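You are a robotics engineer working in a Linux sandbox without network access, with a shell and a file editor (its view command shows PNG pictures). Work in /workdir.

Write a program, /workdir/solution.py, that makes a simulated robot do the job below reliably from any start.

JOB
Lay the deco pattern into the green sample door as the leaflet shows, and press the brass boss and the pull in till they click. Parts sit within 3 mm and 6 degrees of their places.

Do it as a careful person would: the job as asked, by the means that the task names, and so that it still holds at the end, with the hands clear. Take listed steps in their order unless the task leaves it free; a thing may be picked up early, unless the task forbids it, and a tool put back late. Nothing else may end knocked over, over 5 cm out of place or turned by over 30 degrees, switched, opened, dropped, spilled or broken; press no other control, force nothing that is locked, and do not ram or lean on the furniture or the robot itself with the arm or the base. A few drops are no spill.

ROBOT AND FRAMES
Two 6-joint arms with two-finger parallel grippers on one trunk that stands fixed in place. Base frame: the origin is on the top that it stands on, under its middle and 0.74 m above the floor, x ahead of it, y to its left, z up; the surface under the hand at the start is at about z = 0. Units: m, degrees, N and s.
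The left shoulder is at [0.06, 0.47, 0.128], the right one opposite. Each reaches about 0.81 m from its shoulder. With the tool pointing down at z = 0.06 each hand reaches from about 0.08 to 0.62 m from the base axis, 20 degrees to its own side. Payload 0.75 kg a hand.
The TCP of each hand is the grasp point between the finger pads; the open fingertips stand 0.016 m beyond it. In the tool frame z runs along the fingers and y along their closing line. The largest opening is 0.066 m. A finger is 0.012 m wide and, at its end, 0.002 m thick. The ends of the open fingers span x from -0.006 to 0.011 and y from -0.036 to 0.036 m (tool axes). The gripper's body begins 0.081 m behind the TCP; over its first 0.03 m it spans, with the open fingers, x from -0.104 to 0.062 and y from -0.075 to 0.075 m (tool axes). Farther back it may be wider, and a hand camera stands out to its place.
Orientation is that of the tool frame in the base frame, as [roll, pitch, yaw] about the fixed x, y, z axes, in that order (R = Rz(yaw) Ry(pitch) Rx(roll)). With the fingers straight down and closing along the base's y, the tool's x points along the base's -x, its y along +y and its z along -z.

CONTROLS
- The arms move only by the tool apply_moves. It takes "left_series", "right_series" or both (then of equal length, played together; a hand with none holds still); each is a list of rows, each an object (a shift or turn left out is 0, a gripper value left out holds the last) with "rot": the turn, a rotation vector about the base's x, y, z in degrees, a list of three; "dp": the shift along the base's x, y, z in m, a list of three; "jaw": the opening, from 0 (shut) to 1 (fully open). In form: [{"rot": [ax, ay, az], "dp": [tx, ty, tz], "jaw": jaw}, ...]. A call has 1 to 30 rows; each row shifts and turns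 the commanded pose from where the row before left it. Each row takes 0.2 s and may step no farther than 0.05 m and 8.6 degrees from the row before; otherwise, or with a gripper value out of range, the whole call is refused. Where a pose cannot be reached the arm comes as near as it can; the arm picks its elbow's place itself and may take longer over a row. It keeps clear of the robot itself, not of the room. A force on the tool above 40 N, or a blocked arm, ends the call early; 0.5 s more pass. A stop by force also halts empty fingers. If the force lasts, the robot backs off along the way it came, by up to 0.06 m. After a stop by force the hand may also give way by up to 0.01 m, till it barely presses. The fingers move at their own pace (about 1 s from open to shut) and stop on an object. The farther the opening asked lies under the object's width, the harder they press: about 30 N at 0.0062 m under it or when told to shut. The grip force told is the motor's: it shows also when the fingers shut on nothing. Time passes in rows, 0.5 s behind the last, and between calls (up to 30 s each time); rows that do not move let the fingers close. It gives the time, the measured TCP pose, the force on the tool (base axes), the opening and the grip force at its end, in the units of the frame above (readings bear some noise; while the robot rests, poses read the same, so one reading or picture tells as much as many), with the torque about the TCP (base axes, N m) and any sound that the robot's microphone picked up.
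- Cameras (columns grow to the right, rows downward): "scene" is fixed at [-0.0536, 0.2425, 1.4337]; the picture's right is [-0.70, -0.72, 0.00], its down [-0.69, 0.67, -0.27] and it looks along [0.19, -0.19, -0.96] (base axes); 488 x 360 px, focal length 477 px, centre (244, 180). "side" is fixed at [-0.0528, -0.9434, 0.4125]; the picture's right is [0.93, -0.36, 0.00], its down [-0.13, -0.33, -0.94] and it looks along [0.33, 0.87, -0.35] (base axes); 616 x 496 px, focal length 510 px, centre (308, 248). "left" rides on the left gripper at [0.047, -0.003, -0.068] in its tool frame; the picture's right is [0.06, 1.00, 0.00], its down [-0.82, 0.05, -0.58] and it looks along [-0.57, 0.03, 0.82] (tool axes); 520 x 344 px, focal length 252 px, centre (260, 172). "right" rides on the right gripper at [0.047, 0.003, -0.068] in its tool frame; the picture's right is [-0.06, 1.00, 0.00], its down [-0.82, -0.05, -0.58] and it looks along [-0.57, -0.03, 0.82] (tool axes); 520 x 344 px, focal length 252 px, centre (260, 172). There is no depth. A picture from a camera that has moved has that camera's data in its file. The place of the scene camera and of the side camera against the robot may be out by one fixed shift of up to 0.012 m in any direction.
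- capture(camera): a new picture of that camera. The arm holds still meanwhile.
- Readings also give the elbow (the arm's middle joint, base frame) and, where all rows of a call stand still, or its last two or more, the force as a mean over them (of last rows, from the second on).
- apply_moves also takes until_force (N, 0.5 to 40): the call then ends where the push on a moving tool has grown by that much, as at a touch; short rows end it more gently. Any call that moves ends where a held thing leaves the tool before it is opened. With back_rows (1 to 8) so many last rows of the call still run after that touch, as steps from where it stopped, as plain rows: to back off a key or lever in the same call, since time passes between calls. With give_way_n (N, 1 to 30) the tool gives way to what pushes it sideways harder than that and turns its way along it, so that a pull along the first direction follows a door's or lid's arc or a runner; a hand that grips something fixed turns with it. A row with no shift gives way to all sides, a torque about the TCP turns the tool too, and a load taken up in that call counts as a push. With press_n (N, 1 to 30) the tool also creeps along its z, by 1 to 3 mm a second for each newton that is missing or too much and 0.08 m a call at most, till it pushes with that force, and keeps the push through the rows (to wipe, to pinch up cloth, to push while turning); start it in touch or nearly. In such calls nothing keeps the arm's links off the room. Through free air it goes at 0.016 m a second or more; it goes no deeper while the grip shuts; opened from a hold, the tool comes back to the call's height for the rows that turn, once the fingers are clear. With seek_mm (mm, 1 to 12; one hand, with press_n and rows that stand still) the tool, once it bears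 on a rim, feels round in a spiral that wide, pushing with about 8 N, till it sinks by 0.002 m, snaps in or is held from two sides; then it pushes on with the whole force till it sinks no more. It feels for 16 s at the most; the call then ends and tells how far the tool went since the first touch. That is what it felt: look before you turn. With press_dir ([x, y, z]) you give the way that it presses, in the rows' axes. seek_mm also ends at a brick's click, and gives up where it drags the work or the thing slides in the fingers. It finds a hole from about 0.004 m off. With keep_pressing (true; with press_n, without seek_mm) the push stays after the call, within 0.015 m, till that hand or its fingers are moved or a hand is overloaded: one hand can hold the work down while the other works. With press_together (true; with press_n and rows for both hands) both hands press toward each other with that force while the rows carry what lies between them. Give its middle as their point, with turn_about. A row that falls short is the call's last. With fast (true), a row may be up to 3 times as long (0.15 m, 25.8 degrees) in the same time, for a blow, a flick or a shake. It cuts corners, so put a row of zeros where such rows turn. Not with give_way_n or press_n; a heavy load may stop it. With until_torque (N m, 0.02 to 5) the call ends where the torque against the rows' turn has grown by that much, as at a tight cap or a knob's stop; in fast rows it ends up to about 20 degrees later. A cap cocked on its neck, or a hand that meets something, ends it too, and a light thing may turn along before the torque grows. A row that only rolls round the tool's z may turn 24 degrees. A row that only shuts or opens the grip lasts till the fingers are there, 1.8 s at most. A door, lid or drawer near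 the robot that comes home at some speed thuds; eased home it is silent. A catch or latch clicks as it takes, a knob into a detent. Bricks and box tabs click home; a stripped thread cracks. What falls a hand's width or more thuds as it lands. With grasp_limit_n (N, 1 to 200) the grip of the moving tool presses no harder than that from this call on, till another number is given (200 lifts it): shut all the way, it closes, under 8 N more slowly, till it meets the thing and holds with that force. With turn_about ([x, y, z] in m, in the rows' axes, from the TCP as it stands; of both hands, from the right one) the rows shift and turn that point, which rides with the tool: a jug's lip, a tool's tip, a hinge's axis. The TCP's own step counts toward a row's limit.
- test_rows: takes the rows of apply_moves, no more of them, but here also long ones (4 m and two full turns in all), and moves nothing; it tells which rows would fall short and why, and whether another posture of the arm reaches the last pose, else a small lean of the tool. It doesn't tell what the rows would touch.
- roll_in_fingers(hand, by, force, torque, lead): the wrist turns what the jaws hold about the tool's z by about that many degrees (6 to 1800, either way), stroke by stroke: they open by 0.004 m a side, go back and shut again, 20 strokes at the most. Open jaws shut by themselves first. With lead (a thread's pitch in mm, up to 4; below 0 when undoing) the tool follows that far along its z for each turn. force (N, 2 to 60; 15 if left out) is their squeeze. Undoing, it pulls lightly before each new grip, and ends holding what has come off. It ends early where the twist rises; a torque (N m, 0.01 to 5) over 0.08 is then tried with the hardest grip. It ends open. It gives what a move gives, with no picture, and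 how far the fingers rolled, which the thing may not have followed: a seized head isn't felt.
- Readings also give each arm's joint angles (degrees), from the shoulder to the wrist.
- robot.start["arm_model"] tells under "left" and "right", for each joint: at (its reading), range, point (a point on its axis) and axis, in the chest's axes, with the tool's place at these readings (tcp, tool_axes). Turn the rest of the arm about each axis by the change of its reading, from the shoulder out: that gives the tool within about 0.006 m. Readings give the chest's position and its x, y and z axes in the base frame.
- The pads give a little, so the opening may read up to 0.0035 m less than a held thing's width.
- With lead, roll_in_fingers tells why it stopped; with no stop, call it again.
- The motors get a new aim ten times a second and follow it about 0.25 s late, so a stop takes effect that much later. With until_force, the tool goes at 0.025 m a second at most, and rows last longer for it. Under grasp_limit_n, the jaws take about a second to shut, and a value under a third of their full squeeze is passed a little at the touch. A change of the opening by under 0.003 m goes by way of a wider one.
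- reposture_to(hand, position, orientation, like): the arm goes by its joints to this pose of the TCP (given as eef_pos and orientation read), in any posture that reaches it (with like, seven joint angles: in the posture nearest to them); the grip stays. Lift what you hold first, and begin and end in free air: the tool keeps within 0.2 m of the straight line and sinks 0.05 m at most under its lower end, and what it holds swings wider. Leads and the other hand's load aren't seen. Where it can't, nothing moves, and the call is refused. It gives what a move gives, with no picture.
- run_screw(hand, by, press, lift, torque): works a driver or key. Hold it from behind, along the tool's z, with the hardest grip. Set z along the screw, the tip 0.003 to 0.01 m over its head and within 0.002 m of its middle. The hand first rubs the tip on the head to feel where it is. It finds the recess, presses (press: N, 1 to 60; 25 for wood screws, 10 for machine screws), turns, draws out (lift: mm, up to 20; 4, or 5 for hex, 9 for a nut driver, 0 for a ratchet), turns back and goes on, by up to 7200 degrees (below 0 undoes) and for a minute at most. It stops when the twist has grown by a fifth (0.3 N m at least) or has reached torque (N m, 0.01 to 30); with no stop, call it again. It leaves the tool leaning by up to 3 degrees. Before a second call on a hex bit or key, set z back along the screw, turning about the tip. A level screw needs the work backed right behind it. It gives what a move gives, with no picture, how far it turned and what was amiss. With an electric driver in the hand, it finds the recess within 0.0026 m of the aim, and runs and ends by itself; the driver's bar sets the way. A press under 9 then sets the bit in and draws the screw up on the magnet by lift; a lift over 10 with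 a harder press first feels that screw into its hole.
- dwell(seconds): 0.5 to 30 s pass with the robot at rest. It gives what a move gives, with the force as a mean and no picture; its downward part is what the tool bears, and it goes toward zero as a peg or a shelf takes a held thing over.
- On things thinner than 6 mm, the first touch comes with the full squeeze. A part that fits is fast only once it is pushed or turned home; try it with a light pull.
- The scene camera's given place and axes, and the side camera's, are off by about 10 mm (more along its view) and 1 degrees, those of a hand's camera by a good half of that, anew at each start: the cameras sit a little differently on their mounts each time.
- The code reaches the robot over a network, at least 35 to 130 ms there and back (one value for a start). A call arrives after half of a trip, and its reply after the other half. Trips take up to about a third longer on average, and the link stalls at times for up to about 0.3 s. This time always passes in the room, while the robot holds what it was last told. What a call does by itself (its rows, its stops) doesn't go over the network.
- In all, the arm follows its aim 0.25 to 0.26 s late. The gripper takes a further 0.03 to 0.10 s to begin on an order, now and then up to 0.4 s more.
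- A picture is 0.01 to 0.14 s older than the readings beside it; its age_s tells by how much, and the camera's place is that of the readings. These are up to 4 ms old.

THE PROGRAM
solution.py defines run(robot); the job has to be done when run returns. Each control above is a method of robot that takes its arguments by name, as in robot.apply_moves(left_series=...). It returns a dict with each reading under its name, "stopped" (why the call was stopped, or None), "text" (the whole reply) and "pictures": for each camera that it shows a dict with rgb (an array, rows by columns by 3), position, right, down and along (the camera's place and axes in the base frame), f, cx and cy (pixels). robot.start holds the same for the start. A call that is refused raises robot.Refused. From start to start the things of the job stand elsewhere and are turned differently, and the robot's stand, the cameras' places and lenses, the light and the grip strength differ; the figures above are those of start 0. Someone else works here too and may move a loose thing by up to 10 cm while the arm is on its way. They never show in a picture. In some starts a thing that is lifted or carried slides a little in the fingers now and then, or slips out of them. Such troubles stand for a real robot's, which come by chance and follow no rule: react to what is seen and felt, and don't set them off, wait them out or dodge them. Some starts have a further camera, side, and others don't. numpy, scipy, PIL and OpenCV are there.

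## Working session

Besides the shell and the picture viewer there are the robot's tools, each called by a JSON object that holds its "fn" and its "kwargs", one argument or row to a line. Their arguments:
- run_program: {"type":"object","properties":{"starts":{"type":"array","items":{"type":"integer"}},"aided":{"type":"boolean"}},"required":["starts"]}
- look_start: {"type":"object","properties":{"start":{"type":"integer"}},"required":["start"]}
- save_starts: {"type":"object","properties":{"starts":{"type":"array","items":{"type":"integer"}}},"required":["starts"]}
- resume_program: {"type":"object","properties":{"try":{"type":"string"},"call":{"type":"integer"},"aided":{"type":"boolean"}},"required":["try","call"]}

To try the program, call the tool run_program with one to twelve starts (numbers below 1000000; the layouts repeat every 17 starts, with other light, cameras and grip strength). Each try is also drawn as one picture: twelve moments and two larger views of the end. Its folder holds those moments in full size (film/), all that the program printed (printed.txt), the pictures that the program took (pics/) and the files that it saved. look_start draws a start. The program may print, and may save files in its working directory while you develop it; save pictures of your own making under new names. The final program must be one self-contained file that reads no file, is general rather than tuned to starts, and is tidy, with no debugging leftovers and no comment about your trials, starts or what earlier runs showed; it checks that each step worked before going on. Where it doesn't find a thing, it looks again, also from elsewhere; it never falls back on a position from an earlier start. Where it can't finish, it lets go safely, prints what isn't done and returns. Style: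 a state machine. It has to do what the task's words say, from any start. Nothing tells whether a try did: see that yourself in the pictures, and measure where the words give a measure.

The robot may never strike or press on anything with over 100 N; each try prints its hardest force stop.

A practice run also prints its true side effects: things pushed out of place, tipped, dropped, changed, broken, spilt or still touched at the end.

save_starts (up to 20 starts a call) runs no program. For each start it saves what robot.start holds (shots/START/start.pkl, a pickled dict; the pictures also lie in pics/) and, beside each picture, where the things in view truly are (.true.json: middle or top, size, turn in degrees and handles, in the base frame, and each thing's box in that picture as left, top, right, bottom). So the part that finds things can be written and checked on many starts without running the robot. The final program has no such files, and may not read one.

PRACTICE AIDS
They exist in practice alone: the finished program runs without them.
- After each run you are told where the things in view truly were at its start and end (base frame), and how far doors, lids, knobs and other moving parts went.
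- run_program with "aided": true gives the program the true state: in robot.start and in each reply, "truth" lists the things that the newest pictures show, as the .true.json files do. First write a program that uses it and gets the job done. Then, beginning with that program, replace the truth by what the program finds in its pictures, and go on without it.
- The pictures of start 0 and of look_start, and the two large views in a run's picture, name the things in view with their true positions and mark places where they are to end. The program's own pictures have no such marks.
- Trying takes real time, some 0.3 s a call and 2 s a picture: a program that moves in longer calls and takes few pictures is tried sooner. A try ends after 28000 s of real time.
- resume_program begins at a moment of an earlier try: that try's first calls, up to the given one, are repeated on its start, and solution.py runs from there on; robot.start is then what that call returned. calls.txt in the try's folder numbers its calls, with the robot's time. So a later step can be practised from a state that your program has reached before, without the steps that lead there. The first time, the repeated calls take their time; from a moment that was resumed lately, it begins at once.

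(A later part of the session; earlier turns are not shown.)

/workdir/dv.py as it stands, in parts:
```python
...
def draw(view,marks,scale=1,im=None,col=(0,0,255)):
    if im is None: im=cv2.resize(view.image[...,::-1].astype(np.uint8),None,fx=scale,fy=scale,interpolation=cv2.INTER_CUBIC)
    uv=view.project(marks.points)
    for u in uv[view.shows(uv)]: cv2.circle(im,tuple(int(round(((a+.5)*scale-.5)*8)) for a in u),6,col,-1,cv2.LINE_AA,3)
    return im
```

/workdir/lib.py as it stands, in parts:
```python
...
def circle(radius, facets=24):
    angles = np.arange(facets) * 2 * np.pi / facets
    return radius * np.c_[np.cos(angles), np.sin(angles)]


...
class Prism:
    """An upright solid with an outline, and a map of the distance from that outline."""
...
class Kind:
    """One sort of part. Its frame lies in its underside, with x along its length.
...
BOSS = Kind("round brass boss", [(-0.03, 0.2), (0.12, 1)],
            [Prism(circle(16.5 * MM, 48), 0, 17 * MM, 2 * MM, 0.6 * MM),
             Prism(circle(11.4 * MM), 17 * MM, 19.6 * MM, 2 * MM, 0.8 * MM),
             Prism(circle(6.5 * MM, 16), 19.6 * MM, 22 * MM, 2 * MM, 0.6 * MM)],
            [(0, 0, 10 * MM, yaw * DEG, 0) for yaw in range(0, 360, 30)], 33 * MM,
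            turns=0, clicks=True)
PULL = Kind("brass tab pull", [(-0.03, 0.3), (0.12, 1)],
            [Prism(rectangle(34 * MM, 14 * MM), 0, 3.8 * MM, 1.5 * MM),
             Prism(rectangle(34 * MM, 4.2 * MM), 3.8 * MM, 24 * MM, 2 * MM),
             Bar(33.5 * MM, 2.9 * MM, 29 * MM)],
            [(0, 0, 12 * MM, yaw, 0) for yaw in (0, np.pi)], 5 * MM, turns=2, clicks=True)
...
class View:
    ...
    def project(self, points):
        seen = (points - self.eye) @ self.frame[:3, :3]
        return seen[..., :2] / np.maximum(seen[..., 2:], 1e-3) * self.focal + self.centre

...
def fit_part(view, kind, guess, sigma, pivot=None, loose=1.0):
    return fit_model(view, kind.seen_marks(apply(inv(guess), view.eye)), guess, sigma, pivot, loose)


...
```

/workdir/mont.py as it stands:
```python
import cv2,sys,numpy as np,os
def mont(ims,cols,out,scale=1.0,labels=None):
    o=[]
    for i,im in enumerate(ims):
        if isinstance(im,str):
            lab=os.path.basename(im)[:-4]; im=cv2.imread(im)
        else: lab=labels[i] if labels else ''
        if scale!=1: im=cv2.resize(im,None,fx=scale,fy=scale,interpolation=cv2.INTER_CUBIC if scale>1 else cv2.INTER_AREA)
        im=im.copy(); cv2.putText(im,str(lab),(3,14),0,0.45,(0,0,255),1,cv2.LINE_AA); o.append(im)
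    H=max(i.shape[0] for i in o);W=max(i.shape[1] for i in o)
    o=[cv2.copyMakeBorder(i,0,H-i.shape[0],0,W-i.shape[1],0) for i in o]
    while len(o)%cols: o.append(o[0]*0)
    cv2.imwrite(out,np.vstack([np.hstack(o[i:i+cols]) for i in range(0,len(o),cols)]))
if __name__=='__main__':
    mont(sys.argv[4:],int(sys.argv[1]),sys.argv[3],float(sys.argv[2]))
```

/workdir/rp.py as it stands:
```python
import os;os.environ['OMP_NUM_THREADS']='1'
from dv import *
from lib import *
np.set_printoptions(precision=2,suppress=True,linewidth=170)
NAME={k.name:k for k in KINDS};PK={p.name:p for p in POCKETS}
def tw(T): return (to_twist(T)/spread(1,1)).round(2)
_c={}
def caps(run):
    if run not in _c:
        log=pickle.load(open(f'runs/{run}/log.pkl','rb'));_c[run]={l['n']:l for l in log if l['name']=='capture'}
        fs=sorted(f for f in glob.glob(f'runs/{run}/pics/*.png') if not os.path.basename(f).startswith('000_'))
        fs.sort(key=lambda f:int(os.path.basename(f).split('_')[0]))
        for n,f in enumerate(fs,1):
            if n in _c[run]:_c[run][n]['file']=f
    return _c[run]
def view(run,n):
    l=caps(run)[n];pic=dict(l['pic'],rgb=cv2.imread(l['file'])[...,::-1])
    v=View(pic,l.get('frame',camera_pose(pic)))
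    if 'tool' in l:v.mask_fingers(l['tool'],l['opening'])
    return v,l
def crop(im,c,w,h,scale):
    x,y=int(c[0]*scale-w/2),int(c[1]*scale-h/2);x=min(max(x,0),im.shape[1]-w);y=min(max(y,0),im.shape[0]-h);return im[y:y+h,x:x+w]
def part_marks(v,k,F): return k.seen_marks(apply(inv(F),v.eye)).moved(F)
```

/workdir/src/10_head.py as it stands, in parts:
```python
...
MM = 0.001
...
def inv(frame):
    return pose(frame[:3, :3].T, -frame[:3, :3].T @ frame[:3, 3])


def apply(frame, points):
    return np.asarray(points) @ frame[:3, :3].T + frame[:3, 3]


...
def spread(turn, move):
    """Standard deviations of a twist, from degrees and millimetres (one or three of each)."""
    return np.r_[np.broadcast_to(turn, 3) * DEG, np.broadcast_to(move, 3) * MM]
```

```bash
cd /workdir && python summ.py 009; cat dv.py; cat runs/009_start3/notes.txt | head -90 | cut -c1-220
```

```text
##### runs/009_start0 [finish] call 874 t=1301 cpu=160
[survey] call 34!!!!!!!!
l nd brass boss (middle) c2.1 l-20 s0 r0.52: q68 q11  |The round brass boss isn't where it was; looking for it.| !
r nd brass boss (middle) c1.7 l-10 s0 r0.39: q68 q62 q66 ...............L(1.3,4.2,29)<snap>WL(0.8,0.4,27) after [0.38 1.66] [0.9, 0.71] True (([250., -90., 27.]), -68.0, 0)
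r gold half ring (right) c2.0 l0 s0 r0.39: q80 q83 q86 .............L(0.5,-0.4,25) after [ 1.06 -0.67] [0.85, 0.87] False (([ 250., -121., 25.]), 180.0, 0)
l gold half ring (left) c2.4 l10 s0 r0.53: q80 q83 q79 ...............................[put_back] call 247[set_down] call 249
l gold half ring (left) c3.0 l0 s0 r0.55: q79 q83 q82 .....L(1.0,0.6,26) after [ 1.44 -0.94] [0.8, 0.84] False (([249., -59., 25.]), 1.0, 0)[survey] call 280!!!!!!!!
r long teal arc (far) c1.4 l0 s0 r0.46: q89 !q88 !q86 !q86 !q87 q90 !q87 !q87 !q86 
r long teal arc (far) c2.2 l20 s0 r0.52: q89 !q88 !q91 !q89 !q90 !q88 !q89 !q91 !q90 
r long teal arc (near) c1.6 l0 s0 r0.38:  |A move was cut short: stopped in row 4 (right hand): the arm was bl| [recover] call 364
r long teal arc (near) c1.6 l0 s0 r0.38: !q89 !q90 !q90 !q90 !q88 !q87 !q90 !q90 !q89 
l long teal arc (near) c2.4 l-10 s0 r0.52: q86 q87 q86 .....L(1.3,0.8,25) after [1.2 0.02] [0.8, 0.77] False (([175., -89., 25.]), 90.0, 0)
r long teal arc (far) c3.1 l-20 s0 r0.39: q88 !q88 !q85 q87 !q87 q86 !q86 !q82 !q84 
r long teal arc (far) c3.8 l20 s8 r0.43:  |A move was cut short: stopped in row 21 (right hand): the arm was b| [recover] call 430
r long teal arc (far) c3.8 l20 s8 r0.43: ! |The long teal arc isn't where it was; looking for it.| 
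r long teal arc (far) c3.8 l20 s8 r0.43: q89 !q84 !q86 !q88 !q87 !q88 !q88 !q88 !q88 
r long teal arc (far) c4.4 l-20 s0 r0.53: q87 q83 q83 ....................L(1.2,-0.5,25) after [ 0.82 -0.92] [0.79, 0.86] False (([325., -90., 25.]), -90.0, 0)
r long cream arc (right) c1.3 l0 s0 r0.35: q86 q88 q81 ....L(1.1,0.0,25) after [ 0.86 -0.61] [0.83, 0.87] False (([ 250., -165., 25.]), 179.0, 0)
l long cream arc (left) c1.5 l0 s0 r0.51: q78 q72 q74 ..........L(1.0,3.8,29)WL(0.4,-0.1,25) after [1.51 0.25] [0.78, 0.74] False (([249., -15., 25.]), 0.0, 0)
r green arc (near right) c1.3 l0 s0 r0.28: q84 q86 q87 .....L(0.9,-0.3,25) after [ 1.78 -0.91] [0.84, 0.84] False (([ 168., -217., 25.]), -45.0, 0)
r  green arc (far right) c1.3 l0 s0 r0.37: q87 q82 q82 ..............L(1.3,-0.5,25) after [ 0.38 -1.31] [0.86, 0.88] False (([ 331., -216., 25.]), 45.0, 0)
l t green arc (far left) c1.5 l0 s0 r0.51: q81 q83 q82 ....L(0.5,2.5,28)WL(1.5,-1.5,25) after [ 0.87 -0.89] [0.8, 0.79] False (([331., 37., 25.]), 135.0, 0)
l  green arc (near left) c1.7 l0 s0 r0.45: q78 q79 q78 .....L(0.6,-1.7,25) after [ 1.31 -1.74] [0.76, 0.78] False (([168., 37., 25.]), -135.0, 0)
l orange diamond (left) c1.3 l0 s0 r0.47: q77 q78 q83 ...L(1.6,2.8,29)WL(3.0,3.8,29)......................L(1.3,-0.5,25) after [ 0.5 -1.59] [0.76, 0.85] False (([249., 45., 25.]), -90.0, 0)
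r orange diamond (right) c1.3 l0 s0 r0.31: q91 q91 q89 q91 q91 q91 q90 q91 q90 
r orange diamond (right) c1.3 l0 s0 r0.31: q91 q87 q89 .....L(1.4,-1.4,25) after [ 0.7 -2.46] [0.9, 0.88] False (([ 249., -225., 25.]), -90.0, 0)
r ss tab pull (far edge) c0.8 l-10 s0 r0.42: q80 q79 q75 q79 q75 q77 q74 q79 q77 
r ss tab pull (far edge) c1.3 l10 s0 r0.48: q83 q79 q82 q82 q81 q80 q81 ..............<snap>L(1.1,1.8,31) |The brass tab pull (far edge) isn't in.|  after [0.58 2.8 ] [0.83, 0.95] True (([ 364., -142., 31.]), -90.0, 0) |The pattern is complete.| 
##### runs/009_start3 [finish] call 632 t=953 cpu=140
[survey] call 34!!!!!!!!
r nd brass boss (middle) c2.2 l-20 s0 r0.47: q61 q61 q60 .......<snap>L(0.9,-0.1,27) after [1.05 0.15] [0.81, 0.7] True (([300., 10., 27.]), -23.0, 0)[survey] call 104!!!!!!!!
l gold half ring (left) c2.0 l0 s0 r0.49: q74 q77 q77 ...L(6.9,4.6,28)WL(6.2,4.3,27)....L(0.3,-0.7,25) after [ 0.91 -0.38] [0.78, 0.78] False (([300., 41., 25.]), 0.0, 0)
r gold half ring (right) c2.0 l0 s0 r0.51: q75 q76 q81 .....L(0.8,-0.1,25) after [ 1.02 -0.7 ] [0.76, 0.79] False (([300., -21., 25.]), -179.0, 0)
r long teal arc (near) c1.5 l-10 s0 r0.46: q84 q79 q82 .....L(0.6,-0.0,25) after [0.81 0.57] [0.76, 0.75] False (([225., 9., 25.]), 91.0, 0)
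l long teal arc (far) c1.6 l-10 s0 r0.52: q83 q80 q79 ..............L(1.1,0.0,25) after [0.8 0.11] [0.76, 0.78] False (([374., 10., 25.]), -90.0, 0)
r long cream arc (right) c1.4 l0 s0 r0.46: q64 q58 q71 .........L(1.2,0.2,25) after [1.85 1.17] [0.75, 0.8] False (([300., -65., 25.]), -180.0, 0)
l long cream arc (left) c1.7 l-10 s0 r0.43: q78 q77 q76 q75 q73 q77 q80 q76 q73 ...L(0.2,0.6,25) after [1.4 0.41] [0.75, 0.77] False (([299., 85., 25.]), 0.0, 0)
r  green arc (far right) c1.3 l0 s0 r0.48: q78 q73 q75 ...L(0.7,0.4,25) after [ 0.54 -0.02] [0.68, 0.76] False (([ 381., -117., 25.]), 45.0, 0)
l t green arc (far left) c1.2 l0 s0 r0.46: q74 q73 q73 ...L(1.2,0.3,25) after [ 0.59 -0.31] [0.78, 0.76] False (([381., 137., 25.]), 135.0, 0)
r green arc (near right) c1.5 l0 s0 r0.4: q73 q75 q79 ..................L(2.1,-0.8,25) |The short green arc (near right) isn't in.|  after [2.72 0.57] [0.75, 0.76] False (([ 219., -117., 25.]), -45.0, 0)
l  green arc (near left) c1.4 l0 s0 r0.37: q75 q76 q75 ...L(1.0,0.4,25) after [ 0.5 -0.23] [0.82, 0.76] False (([218., 137., 25.]), -135.0, 0)
l orange diamond (left) c1.3 l0 s0 r0.41: q83 q83 !q84 q84 !q84 q85 !q85 q85 !q84 
r orange diamond (right) c1.3 l0 s0 r0.42: q83 !q86 !q85 q85 q86 q85 q85 ...L(2.2,-0.4,26) after [ 0.7 -0.83] [0.71, 0.84] False (([ 300., -125., 25.]), -90.0, 0)
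l orange diamond (left) c1.5 l0 s0 r0.4: q79 !q76 !q79 !q79 !q78 !q78 !q79 !q78 !q80 
l orange diamond (left) c1.5 l0 s0 r0.4: q84 !q85 !q86 !q86 !q86 !q85 !q86 !q86 !q86 
l orange diamond (left) c1.9 l20 s0 r0.47: q69 q79 q82 ....L(0.9,-1.2,25) after [ 1.26 -1.26] [0.7, 0.82] False (([299., 145., 25.]), -90.0, 0)
r ss tab pull (far edge) c5.4 l-28 s8 r0.49: q63 q63 q63 ....L(1.9,4.4,35)WL(2.0,6.2,35)...L(1.0,6.3,35)WL(1.0,5.9,35).......L(6.7,6.2,36)WL(9.9,5.4,35)...<snap>L(0.4,1.3,31) after [1.49 0.28] [0.57, 0.77] True (([414., -42., 31.]), 91.0, 0) |The pattern is complete.| 
import numpy as np,cv2,pickle,json
from scipy.spatial.transform import Rotation as Rot
from mont import mont
def camT(pic):
    T=np.eye(4); R=np.array([pic['right'],pic['down'],pic['along']]).T
    u,_,vt=np.linalg.svd(R); T[:3,:3]=u@vt; T[:3,3]=pic['position']; return T
def proj(T,pic,P):
    q=(P-T[:3,3])@T[:3,:3]; return q[...,:2]/q[...,2:]*pic['f']+[pic['cx']-.5,pic['cy']-.5]
def rect(pic,T,x0,x1,y0,y1,z,res):
    xs=np.arange(x1,x0,-res);ys=np.arange(y1,y0,-res)
    X,Y=np.meshgrid(xs,ys,indexing='ij')
    uv=proj(T,pic,np.stack([X,Y,X*0+z],-1)).astype(np.float32)
    return cv2.remap(pic['rgb'],uv[...,0],uv[...,1],cv2.INTER_CUBIC)
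import glob
def load(run):
    return pickle.load(open(glob.glob(f'runs/{run}/log.pkl')[0],'rb'))
def caps_of(log,tag,h=None):
    return [l for l in log if l['kind']=='cap' and l['tag'].startswith(tag) and (h is None or l['h']==h)]
def bgr(l): return np.ascontiguousarray(l['r']['pictures'][l['h']]['rgb'][...,::-1])
def toolT(r,h):
    T=np.eye(4);T[:3,:3]=Rot.from_euler('xyz',r[h+'_orientation'],degrees=True).as_matrix();T[:3,3]=r[h+'_eef_pos'];return T
def draw(view,marks,scale=1,im=None,col=(0,0,255)):
    if im is None: im=cv2.resize(view.image[...,::-1].astype(np.uint8),None,fx=scale,fy=scale,interpolation=cv2.INTER_CUBIC)
    uv=view.project(marks.points)
    for u in uv[view.shows(uv)]: cv2.circle(im,tuple(int(round(((a+.5)*scale-.5)*8)) for a in u),6,col,-1,cv2.LINE_AA,3)
    return im
[find_door] call 0 t=0 cpu=1
[calibrate] call 3 t=10 cpu=1
[survey] call 34 t=77 cpu=11
   ! 35 None ['right hand out of reach, approached as far as the arm can: row 11 (row 11: joint 5 at its end (1 is at the shoulder); short by 0.012 m and 5.0 degrees)']
   ! 37 None ['right hand out of reach, approached as far as the arm can: row 2 (row 2: joint 5 at its end (1 is at the shoulder); short by 0.02 m and 4.0 degrees)']
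   ! 39 None ['right hand out of reach, approached as far as the arm can: row 2 (row 2: joint 5 at its end (1 is at the shoulder); short by 0.009 m and 4.0 degrees)']
   ! 41 None ['right hand out of reach, approached as far as the arm can: row 2 (row 2: joint 5 at its end (1 is at the shoulder); short by 0.009 m and 4.0 degrees)']
   ! 56 None ['left hand out of reach, approached as far as the arm can: row 5 (row 5: joint 5 at its end (1 is at the shoulder); short by 0.003 m and 1.0 degrees)']
   ! 58 None ['left hand out of reach, approached as far as the arm can: row 2 (row 2: joint 5 at its end (1 is at the shoulder); short by 0.012 m and 6.0 degrees)']
   ! 60 None ['left hand out of reach, approached as far as the arm can: row 2 (row 2: joint 5 at its end (1 is at the shoulder); short by 0.008 m and 4.0 degrees)']
   ! 62 None ['left hand out of reach, approached as far as the arm can: row 3 (row 3: joint 5 at its end (1 is at the shoulder); short by 0.016 m and 8.0 degrees)']
  door [301.59  11.29] 0.13535690743235065 leaflet (array([593.59,  65.29]), 0) [7, 7] [array([ 0.  ,  0.  ,  0.04, -0.3 , -1.82,  0.  ]), array([ 0.  ,  0.  , -0.04,  0.3 ,  1.82,  0.  ])]
  loose [('teal', 51, -169, 0.41), ('green', 355, -416, 0.29), ('teal', 383, 293, 0.41), ('orange', 195, 410, 0.33), ('green', 124, 283, 0.34), ('orange', 225, -434, 0.28), ('cream', 356, -243, 0.22), ('green', 459, 514,
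[choose] call 75 t=123 cpu=54
===== right round brass boss -> round brass boss (middle) cost 2.2 at [496. -12.   0.] lean -20 sway 0 polar [ 1.11  0.47  0.1  -0.06]
[approach] call 75 t=123 cpu=54
  p36 loose q 0.61 tool-aim [ -0.16   0.54   0.23  15.23   2.75 -71.81] z 1.0
[grasp] call 78 t=162 cpu=56
  p37 loose q 0.61 tool-aim [  0.07  -0.27   0.2    0.69  -2.43 -31.63] z 0.4
  p38 loose q 0.60 tool-aim [-0.11  0.35  0.07  2.63  0.08 -0.75] z -0.4
[carry] call 83 t=168 cpu=56
[insert] call 85 t=172 cpu=56
  p39 rel [ 0.85 -1.54 -0.01  1.14  0.87 49.24] off 3.90 drop 46.2 top 49.7 held [ 0.5 -0.5  0.2  0.7  1.4  0.1] q [0.69, 0.7, 0.83] 544 tz 77.0
  p40 rel [ 0.7  -0.81 -0.    0.04  0.75 25.16] off 2.79 drop 22.1 top 25.5 held [ 0.5 -0.6  0.4  0.8  1.2  0.1] q [0.66, 0.63, 0.81] 501 tz 53.0
  p41 rel [ 0.48 -0.65 -0.    0.7  -0.06 11.76] off 1.48 drop 8.7 top 12.0 held [ 0.8 -0.8  0.3  0.8  1.3  0.2] q [0.66, 0.68, 0.8] 480 tz 39.0
  p42 rel [ 0.63 -0.45 -0.    1.49  1.94 11.73] off 0.96 drop 8.7 top 12.0 held [ 0.8 -0.7  0.3  0.8  1.4  0.1] q [0.68, 0.68, 0.8] 479 tz 40.0
  p43 rel [ 0.71 -0.19 -0.   -0.61  1.44 11.33] off 1.28 drop 8.3 top 11.5 held [ 0.8 -0.7  0.3  0.7  1.2  0.2] q [0.67, 0.69, 0.8] 475 tz 39.0
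  p44 rel [ 1.05 -0.31 -0.    0.92  1.87 13.71] off 0.20 drop 10.7 top 14.0 held [ 0.8 -0.7  0.2  0.7  1.3  0.2] q [0.64, 0.66, 0.8] 484 tz 41.0
  p45 rel [ 1.01 -0.6  -0.01  0.62  1.65 12.68] off 0.19 drop 9.6 top 13.0 held [ 0.9 -0.7  0.2  0.8  1.4  0.1] q [0.67, 0.67, 0.8] 485 tz 40.0
   ! 99 None ['heard: snap']
  p46 rel [ 0.4  -0.32 -0.   -0.74 -1.43 -0.28] off 0.95 drop -3.3 top -0.1 held [ 1.6 -1.   0.   0.5  1.   0.6] q [0.63, 0.64, 0.79] 435 tz 27.0
[press] call 100 t=190 cpu=57
[release] call 100 t=190 cpu=57
>> The round brass boss (middle) is in.
  p47 after [ 1.37 -0.59 -0.01 -0.55 -0.89 -0.28] [1.05 0.15] [0.81, 0.7] clicked True (array([300.,  10.,  27.]), -23.0, 0)
[choose] call 104 t=195 cpu=57
[survey] call 104 t=195 cpu=57
   ! 106 None ['right hand out of reach, approached as far as the arm can: row 27 (row 27: joint 5 at its end (1 is at the shoulder); short by 0.013 m and 2.0 degrees)']
   ! 109 None ['right hand out of reach, approached as far as the arm can: row 2 (row 2: joint 5 at its end (1 is at the shoulder); short by 0.013 m and 5.0 degrees)']
   ! 111 None ['right hand out of reach, approached as far as the arm can: row 2 (row 2: joint 5 at its end (1 is at the shoulder); short by 0.008 m and 4.0 degrees)']
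   ! 113 None ['right hand out of reach, approached as far as the arm can: row 3 (row 3: joint 5 at its end (1 is at the shoulder); short by 0.017 m and 8.0 degrees)']
   ! 128 None ['left hand out of reach, approached as far as the arm can: row 5 (row 5: joint 5 at its end (1 is at the shoulder); short by 0.003 m and 1.0 degrees)']
   ! 130 None ['left hand out of reach, approached as far as the arm can: row 2 (row 2: joint 5 at its end (1 is at the shoulder); short by 0.014 m and 6.0 degrees)']
   ! 132 None ['left hand out of reach, approached as far as the arm can: row 2 (row 2: joint 5 at its end (1 is at the shoulder); short by 0.008 m and 4.0 degrees)']
   ! 134 None ['left hand out of reach, approached as far as the arm can: row 3 (row 3: joint 5 at its end (1 is at the shoulder); short by 0.016 m and 8.0 degrees)']
  door [301.59  11.29] 0.13535690743235065 leaflet (array([593.59,  65.29]), 0) [7, 7] [array([ 0.  ,  0.  ,  0.04, -0.3 , -1.82,  0.  ]), array([ 0.  ,  0.  , -0.04,  0.3 ,  1.82,  0.  ])]
  loose [('teal', 383, 293, 0.41), ('orange', 195, 409, 0.34), ('green', 354, -416, 0.29), ('green', 124, 283, 0.37), ('cream', 358, -244, 0.26), ('teal', 50, -170, 0.38), ('orange', 225, -434, 0.25), ('green', 459, 516,
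[choose] call 147 t=247 cpu=95
===== left gold half ring -> gold half ring (left) cost 2.0 at [494. 264.   0.] lean 0 sway 0 polar [-1.03  0.49  0.11 -2.4 ]
[approach] call 147 t=247 cpu=95
  p68 loose q 0.74 tool-aim [  0.08   0.03  -0.15  18.41  -0.32 -83.17] z -2.0
[grasp] call 149 t=281 cpu=96
  p69 loose q 0.77 tool-aim [  0.05  -0.43  -0.17  -0.7    0.09 -30.85] z -1.3
  p70 loose q 0.77 tool-aim [-0.09 -0.74 -0.25 -1.81 -0.02 -1.53] z -1.3
[carry] call 154 t=287 cpu=97
[insert] call 156 t=295 cpu=97
  p71 rel [ 1.35  2.97 -3.2   5.54  1.84 51.99] off 10.47 drop 49.2 top 54.0 held [-0.3 -0.7 -3.4  3.  -0.2  0.8] q [0.75, 0.76, 0.76] 412 tz 77.0
  p72 rel [ 2.06  1.86 -0.08  0.35  1.61 14.03] off 3.64 drop 11.0 top 15.0 held [-0.2 -0.8 -3.4  3.2 -0.2  1.1] q [0.78, 0.76, 0.69] 272 tz 38.0
  p73 rel [ 0.68  0.41 -0.06  1.42 -1.78 12.09] off 0.56 drop 9.1 top 12.3 held [-0.  -0.9 -3.3  3.2 -0.2  1.2] q [0.77, 0.78, 0.72] 278 tz 37.0
  p74 rel [ 2.    3.47  3.6  -3.18  0.03  2.49] off 6.93 drop -0.7 top 4.6 held [ 0.5  1.5 -0.1 -0.2  0.2  1.2] q [0.75, 0.87, 0.68] 243 tz 28.0
  wiggled
  p75 rel [ 1.87  3.38  3.25 -2.89 -0.13  2.22] off 6.24 drop -0.9 top 4.3 held [ 0.2  1.3 -0.3 -0.1  0.2  1.2] q [0.87, 0.87, 0.68] 239 tz 27.0
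  p76 rel [ 0.55  2.45  2.84 -2.38 -1.56 13.15] off 6.48 drop 10.1 top 15.0 held [ 0.1  1.2 -0.2 -0.1  0.2  1.2] q [0.87, 0.86, 0.69] 289 tz 39.0
  p77 rel [ 0.26  0.3   0.02  0.95 -0.93 12.11] off 0.70 drop 9.1 top 12.3 held [ 0.1  1.1 -0.2 -0.1  0.2  1.2] q [0.86, 0.86, 0.71] 280 tz 38.0
  p78 rel [-0.39 -0.34  0.02  0.67 -2.35 11.53] off 0.88 drop 8.5 top 12.1 held [ 0.1  1.2 -0.2 -0.2  0.1  1.2] q [0.85, 0.85, 0.7] 297 tz 37.0
  p79 rel [-0.58 -0.3   0.02  0.66 -1.1  11.46] off 0.49 drop 8.4 top 12.1 held [ 0.1  1.1 -0.2 -0.1  0.2  1.2] q [0.87, 0.86, 0.72] 280 tz 37.0
  p80 rel [ 0.62  0.29  0.15 -0.62  0.69 -0.81] off 0.35 drop -3.8 top -0.7 held [ 0.2  1.1 -0.1 -0.2  0.1  1.1] q [0.85, 0.85, 0.66] 244 tz 25.0
[release] call 175 t=320 cpu=99
>> The gold half ring (left) is in.
  p81 after [ 0.6   0.09 -0.48  0.08  0.46 -0.48] [ 0.91 -0.38] [0.78, 0.78] clicked False (array([300.,  41.,  25.]), 0.0, 0)
[choose] call 179 t=325 cpu=99
===== right gold half ring -> gold half ring (right) cost 2.0 at [ 536. -364.    0.] lean 0 sway 0 polar [1.05 0.51 0.11 2.38]
[approach] call 179 t=325 cpu=99
  p82 loose q 0.75 tool-aim [ -0.58   0.51   1.44  15.5    1.39 -78.16] z -1.4
[grasp] call 184 t=338 cpu=101
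  p83 loose q 0.76 tool-aim [  0.28  -0.49  -0.09  -3.16  -3.51 -33.21] z -0.8
  p84 loose q 0.81 tool-aim [0.26 0.04 0.01 0.92 0.53 1.09] z -1.0
[carry] call 189 t=344 cpu=101
[insert] call 191 t=352 cpu=101
  p85 rel [ 0.46 -2.61 -0.87 -5.32 -2.44 51.99] off 4.46 drop 49.2 top 54.1 held [ 0.1  0.2 -0.9  0.8  0.5  1.7] q [0.79, 0.8, 0.75] 628 tz 77.0
  p86 rel [ 2.31 -1.84  0.09  2.42 -0.13 13.47] off 3.87 drop 10.4 top 14.4 held [ 0.   0.5 -1.1  0.6  0.5  2. ] q [0.82, 0.83, 0.7] 460 tz 38.0
  p87 rel [ 0.65 -0.35  0.12 -1.63 -0.49 11.34] off 1.35 drop 8.4 top 11.5 held [ 0.   0.6 -1.2  0.6  0.4  2.1] q [0.83, 0.83, 0.72] 448 tz 36.0
  p88 rel [-0.16  0.25 -0.15 -0.06 -1.67 12.65] off 1.03 drop 9.6 top 13.0 held [ 0.   0.6 -1.2  0.6  0.5  2.1] q [0.83, 0.83, 0.7] 474 tz 38.0
  p89 rel [-0.46  0.25  0.24 -1.12 -0.55 10.38] off 1.07 drop 7.4 top 10.9 held [ 0.1  0.7 -1.2  0.5  0.5  2.1] q [0.83, 0.83, 0.71] 452 tz 36.0
  p90 rel [ 0.47 -0.45  0.41  0.04  0.71 -0.37] off 0.77 drop -3.4 top -0.1 held [ 0.   0.5 -1.   0.7  0.5  1.9] q [0.84, 0.84, 0.69] 371 tz 25.0
[release] call 202 t=365 cpu=102
>> The gold half ring (right) is in.
  p91 after [ 0.47 -0.2   0.31  0.09  0.71 -0.81] [ 1.02 -0.7 ] [0.76, 0.79] clicked False (array([300., -21.,  25.]), -179.0, 0)
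[choose] call 206 t=370 cpu=102
===== right long teal arc -> long teal arc (near) cost 1.5 at [  50. -170.    0.] lean -10 sway 0 polar [1.2  0.46 0.11 0.56]
```

View /workdir/runs/009_start3/film.png

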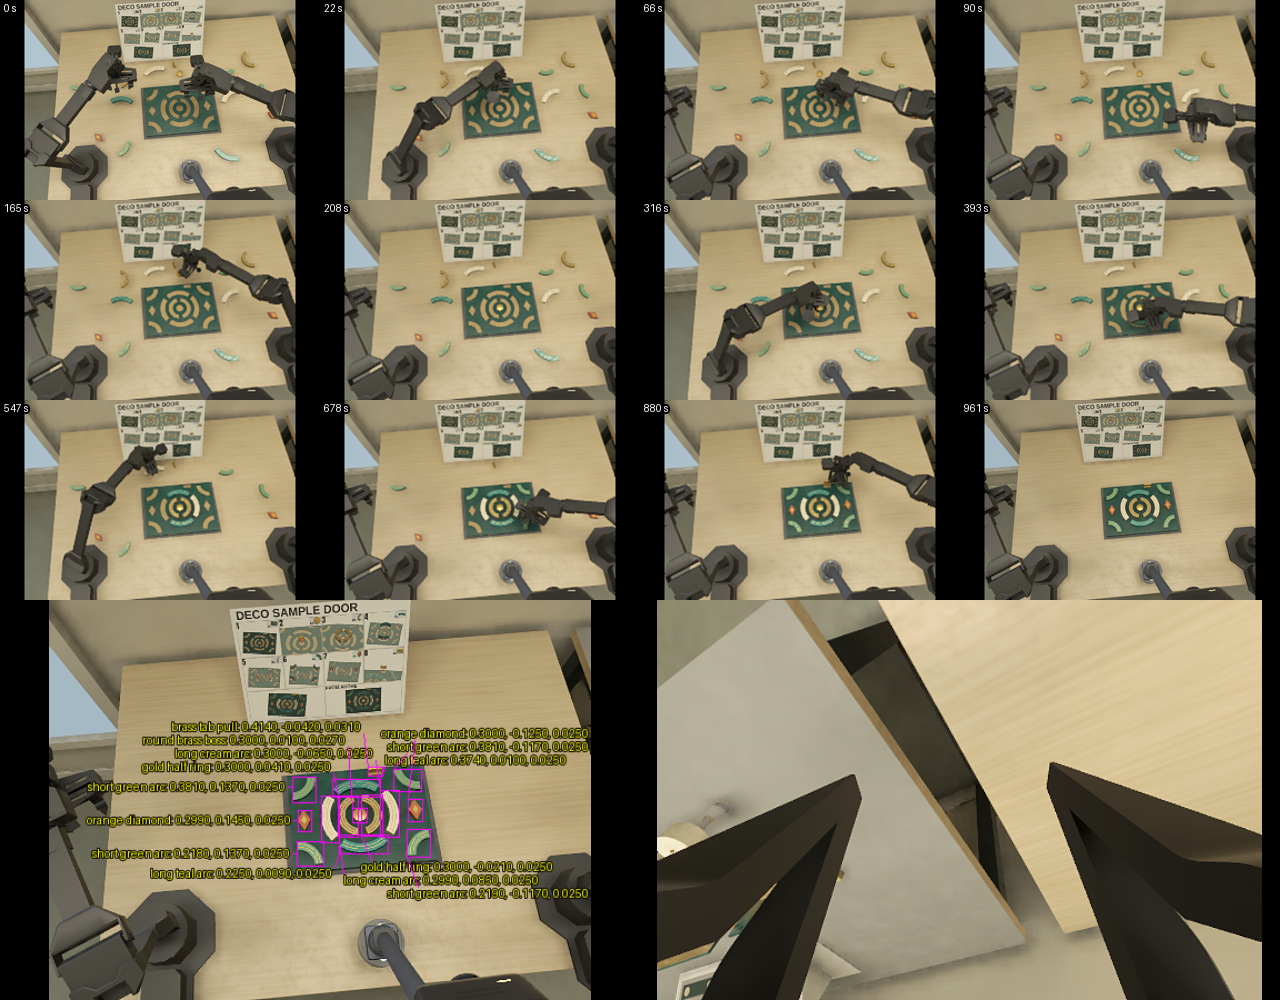

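```bash
cd /workdir && cat > t27.py <<'E'
from rp import *
ims=[]
for run,n in(('009_start0',42),('009_start0',43),('009_start0',46),('009_start0',61),('009_start3',37),('009_start3',38),('009_start3',41),('009_start3',47)):
    v,l=view(run,n);k=NAME[l['plan']['kind']]
    G=l['tool']@l['held'] if l['held'] is not None else l['plan']['frame'] if l['state']!='release' else l['door']@inv(l['roomdoor'])@l['plan']['goal']
    f=fit_part(v,k,G,spread([.5,.5,1.5],[2,2,1.5]));print(n,l['state'],f.quality, apply(inv(f.frame),v.eye))
    im=cv2.resize(v.image[...,::-1].astype(np.uint8),None,fx=3,fy=3,interpolation=cv2.INTER_CUBIC)
    ims.append(crop(im,v.project(apply(f.frame,[0,0,.012])),330,360,3))
mont(ims,4,'v/a.png')
E
python t27.py
```

```text
42 grasp 0.624923301845 [-0.03 -0.05  0.1 ]
43 grasp 0.6636373054902437 [-0.03 -0.04  0.08]
46 insert 0.6846142972366503 [-0.03 -0.04  0.08]
61 release 0.7018884462216243 [-0.02 -0.04  0.1 ]
37 grasp 0.6056835381069907 [-0.05 -0.08  0.1 ]
38 grasp 0.6000470687313055 [-0.05 -0.07  0.08]
41 insert 0.6655982760373691 [-0.04 -0.07  0.08]
47 release 0.6796300470951353 [-0.05 -0.08  0.11]
```

View /workdir/v/a.png

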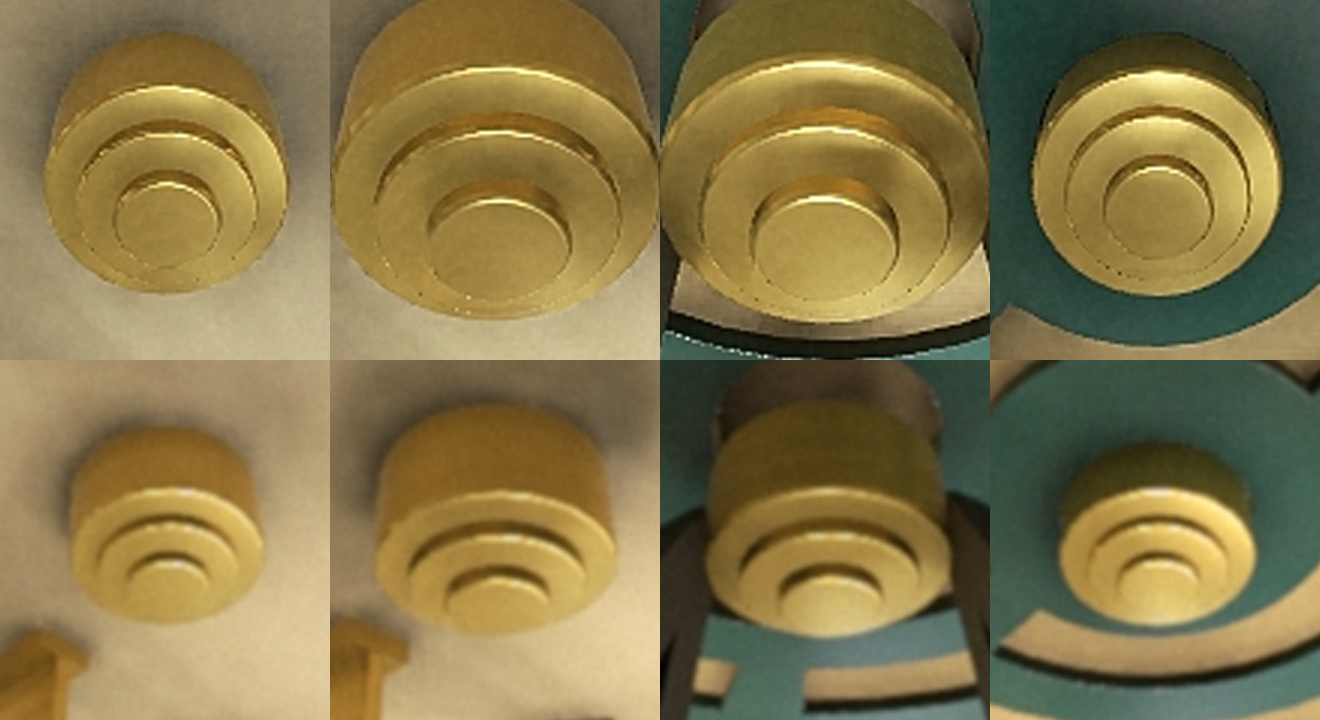

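```bash
cd /workdir && grep -h -A12 '"round brass boss"' shots/0/pics/*scene*.true.json | tr -d ' \n' | head -c 400; echo; grep -h -A12 '"brass tab pull"' shots/0/pics/*scene*.true.json | tr -d ' \n' | head -c 400; echo; cat > t28.py <<'E'
from rp import *
import sys
def mk(p):
    r2,r3,h1,h2,b1,b2,bf=np.array(p)*MM
    k=Kind("b",BOSS.tints,[Prism(circle(16.5*MM,48),0,h1,2*MM,b1),Prism(circle(r2,36),h1,h2,2*MM,b2),Prism(circle(r3,20),h2,22*MM,2*MM,b2)],[(0,0,.01,0,0)],.033,turns=0)
    k.prisms[0].foot.points[:,2]=bf
    for q in k.prisms[1:]: q.foot.points[:,2]=q.low
    return k
V=[]
for run,n in(('009_start0',42),('009_start0',43),('009_start0',46),('009_start3',37),('009_start3',38),('009_start3',41)):
    v,l=view(run,n);G=l['tool']@l['held'] if l['held'] is not None else l['plan']['frame']
    V.append((v,G))
def ev(p,ret=False):
    k=mk(p);fs=[fit_part(v,k,G,spread([.5,.5,1.5],[2,2,2.5])) for v,G in V]
    if ret:return k,fs
    return np.mean([f.quality for f in fs])
p=np.array([11.8,6.8,15.5,18.7,.6,.5,.6]);b=ev(p);print(b)
for step in(1,.5,.25,.25):
    for i in range(7):
        for s in(1,-1):
            while True:
                q=p.copy();q[i]+=s*step*(.5 if i>3 else 1)
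                if q[4:].min()<0:break
                e=ev(q)
                if e>b+.0005:p,b=q,e
                else:break
    print(step,p,b,flush=True)
k,fs=ev(p,True)
print([(round(f.quality,2),round(f.frame[2,3]/MM,1)) for f in fs])
mont([crop(draw(v,part_marks(v,k,f.frame),3),v.project(apply(f.frame,[0,0,.012])),360,380,3) for (v,G),f in zip(V,fs)],3,'v/a.png')
E
time python t28.py
```

```text
{"time_s":0.0,"things":[{"name":"goldhalfring","centre":[0.094,0.189,0.009],"size":[0.103,0.045,0.017],"yaw":156.0,"tilt":0,"foot_top_z":[0.0,0.017],"box":[208,253,228,286]},{"name":"goldhalfring","centre":[0.485,-0.242,0.009],"size":[0.103,0.045,0.017],"yaw":73.0,"tilt":0,"foot_top_z":[0.0,0.017]},{"name":"longtealarc","centre":[0.097,-0.315,0.009],"size":[0.117,0.037,0.017],"yaw":176.0,"tilt":0,
{"time_s":0.0,"things":[{"name":"goldhalfring","centre":[0.094,0.189,0.009],"size":[0.103,0.045,0.017],"yaw":156.0,"tilt":0,"foot_top_z":[0.0,0.017],"box":[208,253,228,286]},{"name":"goldhalfring","centre":[0.485,-0.242,0.009],"size":[0.103,0.045,0.017],"yaw":73.0,"tilt":0,"foot_top_z":[0.0,0.017]},{"name":"longtealarc","centre":[0.097,-0.315,0.009],"size":[0.117,0.037,0.017],"yaw":176.0,"tilt":0,
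0.7102124675727804
1 [11.8  6.8 15.5 18.7  0.6  0.   0.1] 0.7231884961988553
0.5 [11.8  6.8 15.5 18.7  0.6  0.   0.1] 0.7231884961988553
0.25 [11.8  6.8 15.5 18.7  0.6  0.   0.1] 0.7231884961988553
0.25 [11.8  6.8 15.5 18.7  0.6  0.   0.1] 0.7231884961988553
[(0.79, np.float64(0.4)), (0.78, np.float64(0.4)), (0.76, np.float64(30.1)), (0.64, np.float64(1.3)), (0.64, np.float64(0.2)), (0.73, np.float64(29.6))]
real	0m13.620s
user	0m13.434s
sys	0m0.156s
```

View /workdir/v/a.png

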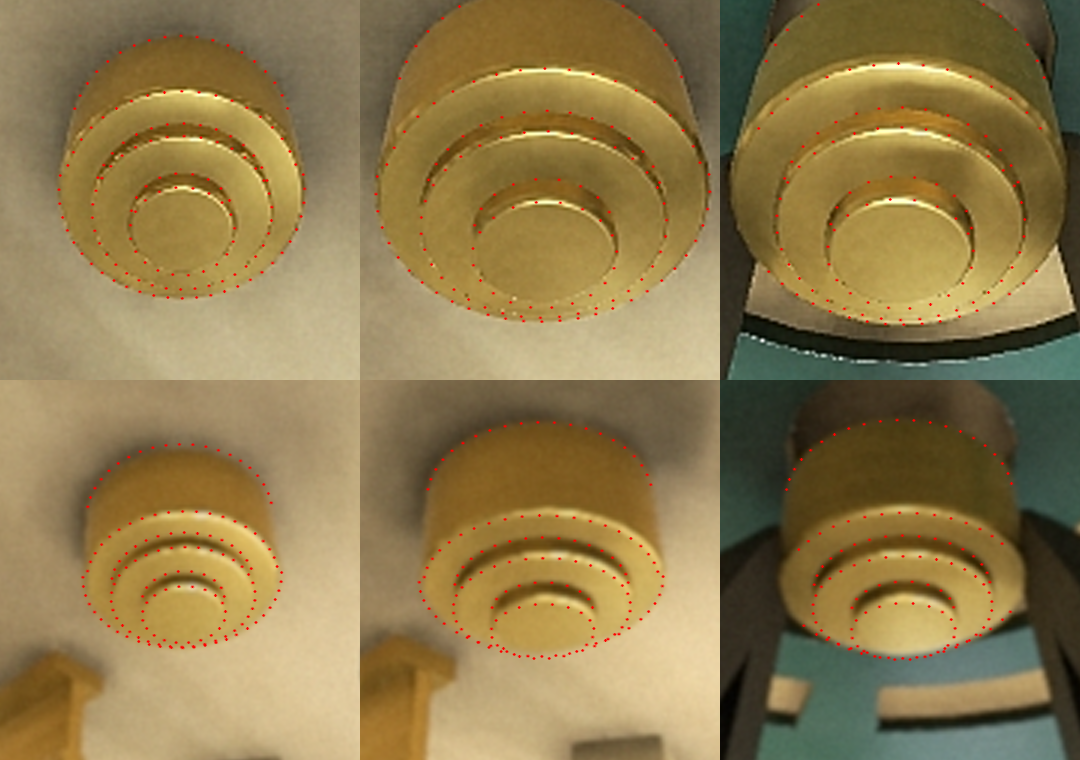

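```bash
cd /workdir && cat > t28.py <<'E'
from rp import *
import sys
def mk(p):
    r2,r3,h1,h2,h3,b1=np.array(p)*MM
    k=Kind("b",BOSS.tints,[Prism(circle(16.5*MM,48),0,h1,2*MM,max(b1,0)),Prism(circle(r2,36),h1,h2,2*MM),Prism(circle(r3,20),h2,h3,2*MM)],[(0,0,.01,0,0)],.033,turns=0)
    return k
V=[]
for run,n in(('009_start0',42),('009_start0',43),('009_start0',46),('009_start0',50),('009_start3',36),('009_start3',37),('009_start3',38),('009_start3',41)):
    v,l=view(run,n);G=l['tool']@l['held'] if l['held'] is not None else l['plan']['frame']
    V.append((v,G))
def ev(p,ret=False):
    k=mk(p);fs=[fit_part(v,k,G,spread([.5,.5,1.5],[2,2,2.5])) for v,G in V]
    if ret:return k,fs
    return np.mean([f.quality for f in fs])
p=np.array([11.8,6.8,15.5,18.7,21.7,.3]);s=np.array([.3,.3,.5,.5,.5,.3]);r=np.random.default_rng(0)
for g in range(7):
    P=p+s*r.normal(size=(36,6));E=np.array([ev(q) for q in P]);B=P[np.argsort(-E)[:9]];p=B.mean(0);s=.5*s+.5*B.std(0);print(p,s,E.max(),flush=True)
k,fs=ev(p,True)
print([(round(f.quality,2),round(float(f.frame[2,3]/MM),1)) for f in fs])
E
time python t28.py &
cat > t27.py <<'E'
from rp import *
ims=[]
for run in('009_start0','009_start3'):
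  ns=[n for n,l in caps(run).items() if l.get('plan') and l['plan']['kind']==PULL.name];print(ns)
  for n in ([ns[1],ns[2],ns[-8],ns[-1]]):
    v,l=view(run,n);k=NAME[l['plan']['kind']]
    G=l['tool']@l['held'] if l['held'] is not None else l['plan']['frame'] if l['state']!='release' else l['door']@inv(l['roomdoor'])@l['plan']['goal']
    f=fit_part(v,k,G,spread([.5,.5,1.5],[2,2,1.5]));print(n,l['state'],f.quality, apply(inv(f.frame),v.eye))
    ims.append(crop(draw(v,part_marks(v,k,f.frame),3),v.project(apply(f.frame,[0,0,.016])),330,480,3))
mont(ims,4,'v/a.png')
E
python t27.py; wait
```

```text
[354, 355, 356, 357, 358, 359, 360, 361, 362, 363, 364, 365, 366, 367, 368, 369, 370, 371, 372, 373, 374, 375, 376, 377, 378, 379, 380, 381, 382, 383, 384, 385]
355 grasp 0.7921630636403997 [-0.05  0.    0.11]
356 grasp 0.745498205610067 [-0.05  0.01  0.07]
378 insert 0.8947468575401591 [ 0.02 -0.    0.09]
385 release 0.9495187401516416 [ 0.01 -0.    0.13]
[244, 245, 246, 247, 248, 249, 250, 251, 252, 253, 254, 255, 256, 257, 258, 259, 260, 261, 262, 263, 264, 265, 266, 267, 268, 269, 270, 271]
245 grasp 0.625687639741856 [-0.1  -0.01  0.09]
246 grasp 0.6332258152861534 [-0.09 -0.    0.07]
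264 insert 0.7473806610689303 [-0.09  0.    0.04]
271 release 0.7262478417232604 [-0.13  0.    0.07]
[11.7   6.75 15.56 18.78 21.53  0.49] [0.24 0.23 0.46 0.47 0.44 0.28] 0.70318848227301
[11.75  6.72 15.5  18.61 21.43  0.48] [0.2  0.2  0.38 0.36 0.43 0.21] 0.6984651233403509
[11.8   6.78 15.48 18.49 21.48  0.42] [0.16 0.19 0.33 0.32 0.42 0.16] 0.6998029417056666
[11.73  6.76 15.4  18.51 21.28  0.47] [0.12 0.16 0.25 0.23 0.37 0.16] 0.7037758545969417
[11.65  6.73 15.44 18.43 21.3   0.51] [0.1  0.11 0.2  0.19 0.25 0.14] 0.7075331987462649
[11.64  6.73 15.36 18.43 21.28  0.5 ] [0.09 0.09 0.17 0.17 0.19 0.13] 0.7030216543118291
[11.64  6.71 15.29 18.42 21.28  0.55] [0.07 0.08 0.13 0.15 0.13 0.12] 0.7066717593007465
[(0.78, 1.0), (0.79, 0.7), (0.75, 30.3), (0.52, 25.0), (0.7, 1.0), (0.68, 1.1), (0.66, 0.4), (0.75, 30.2)]
real	1m32.625s
user	1m31.442s
sys	0m0.116s
```

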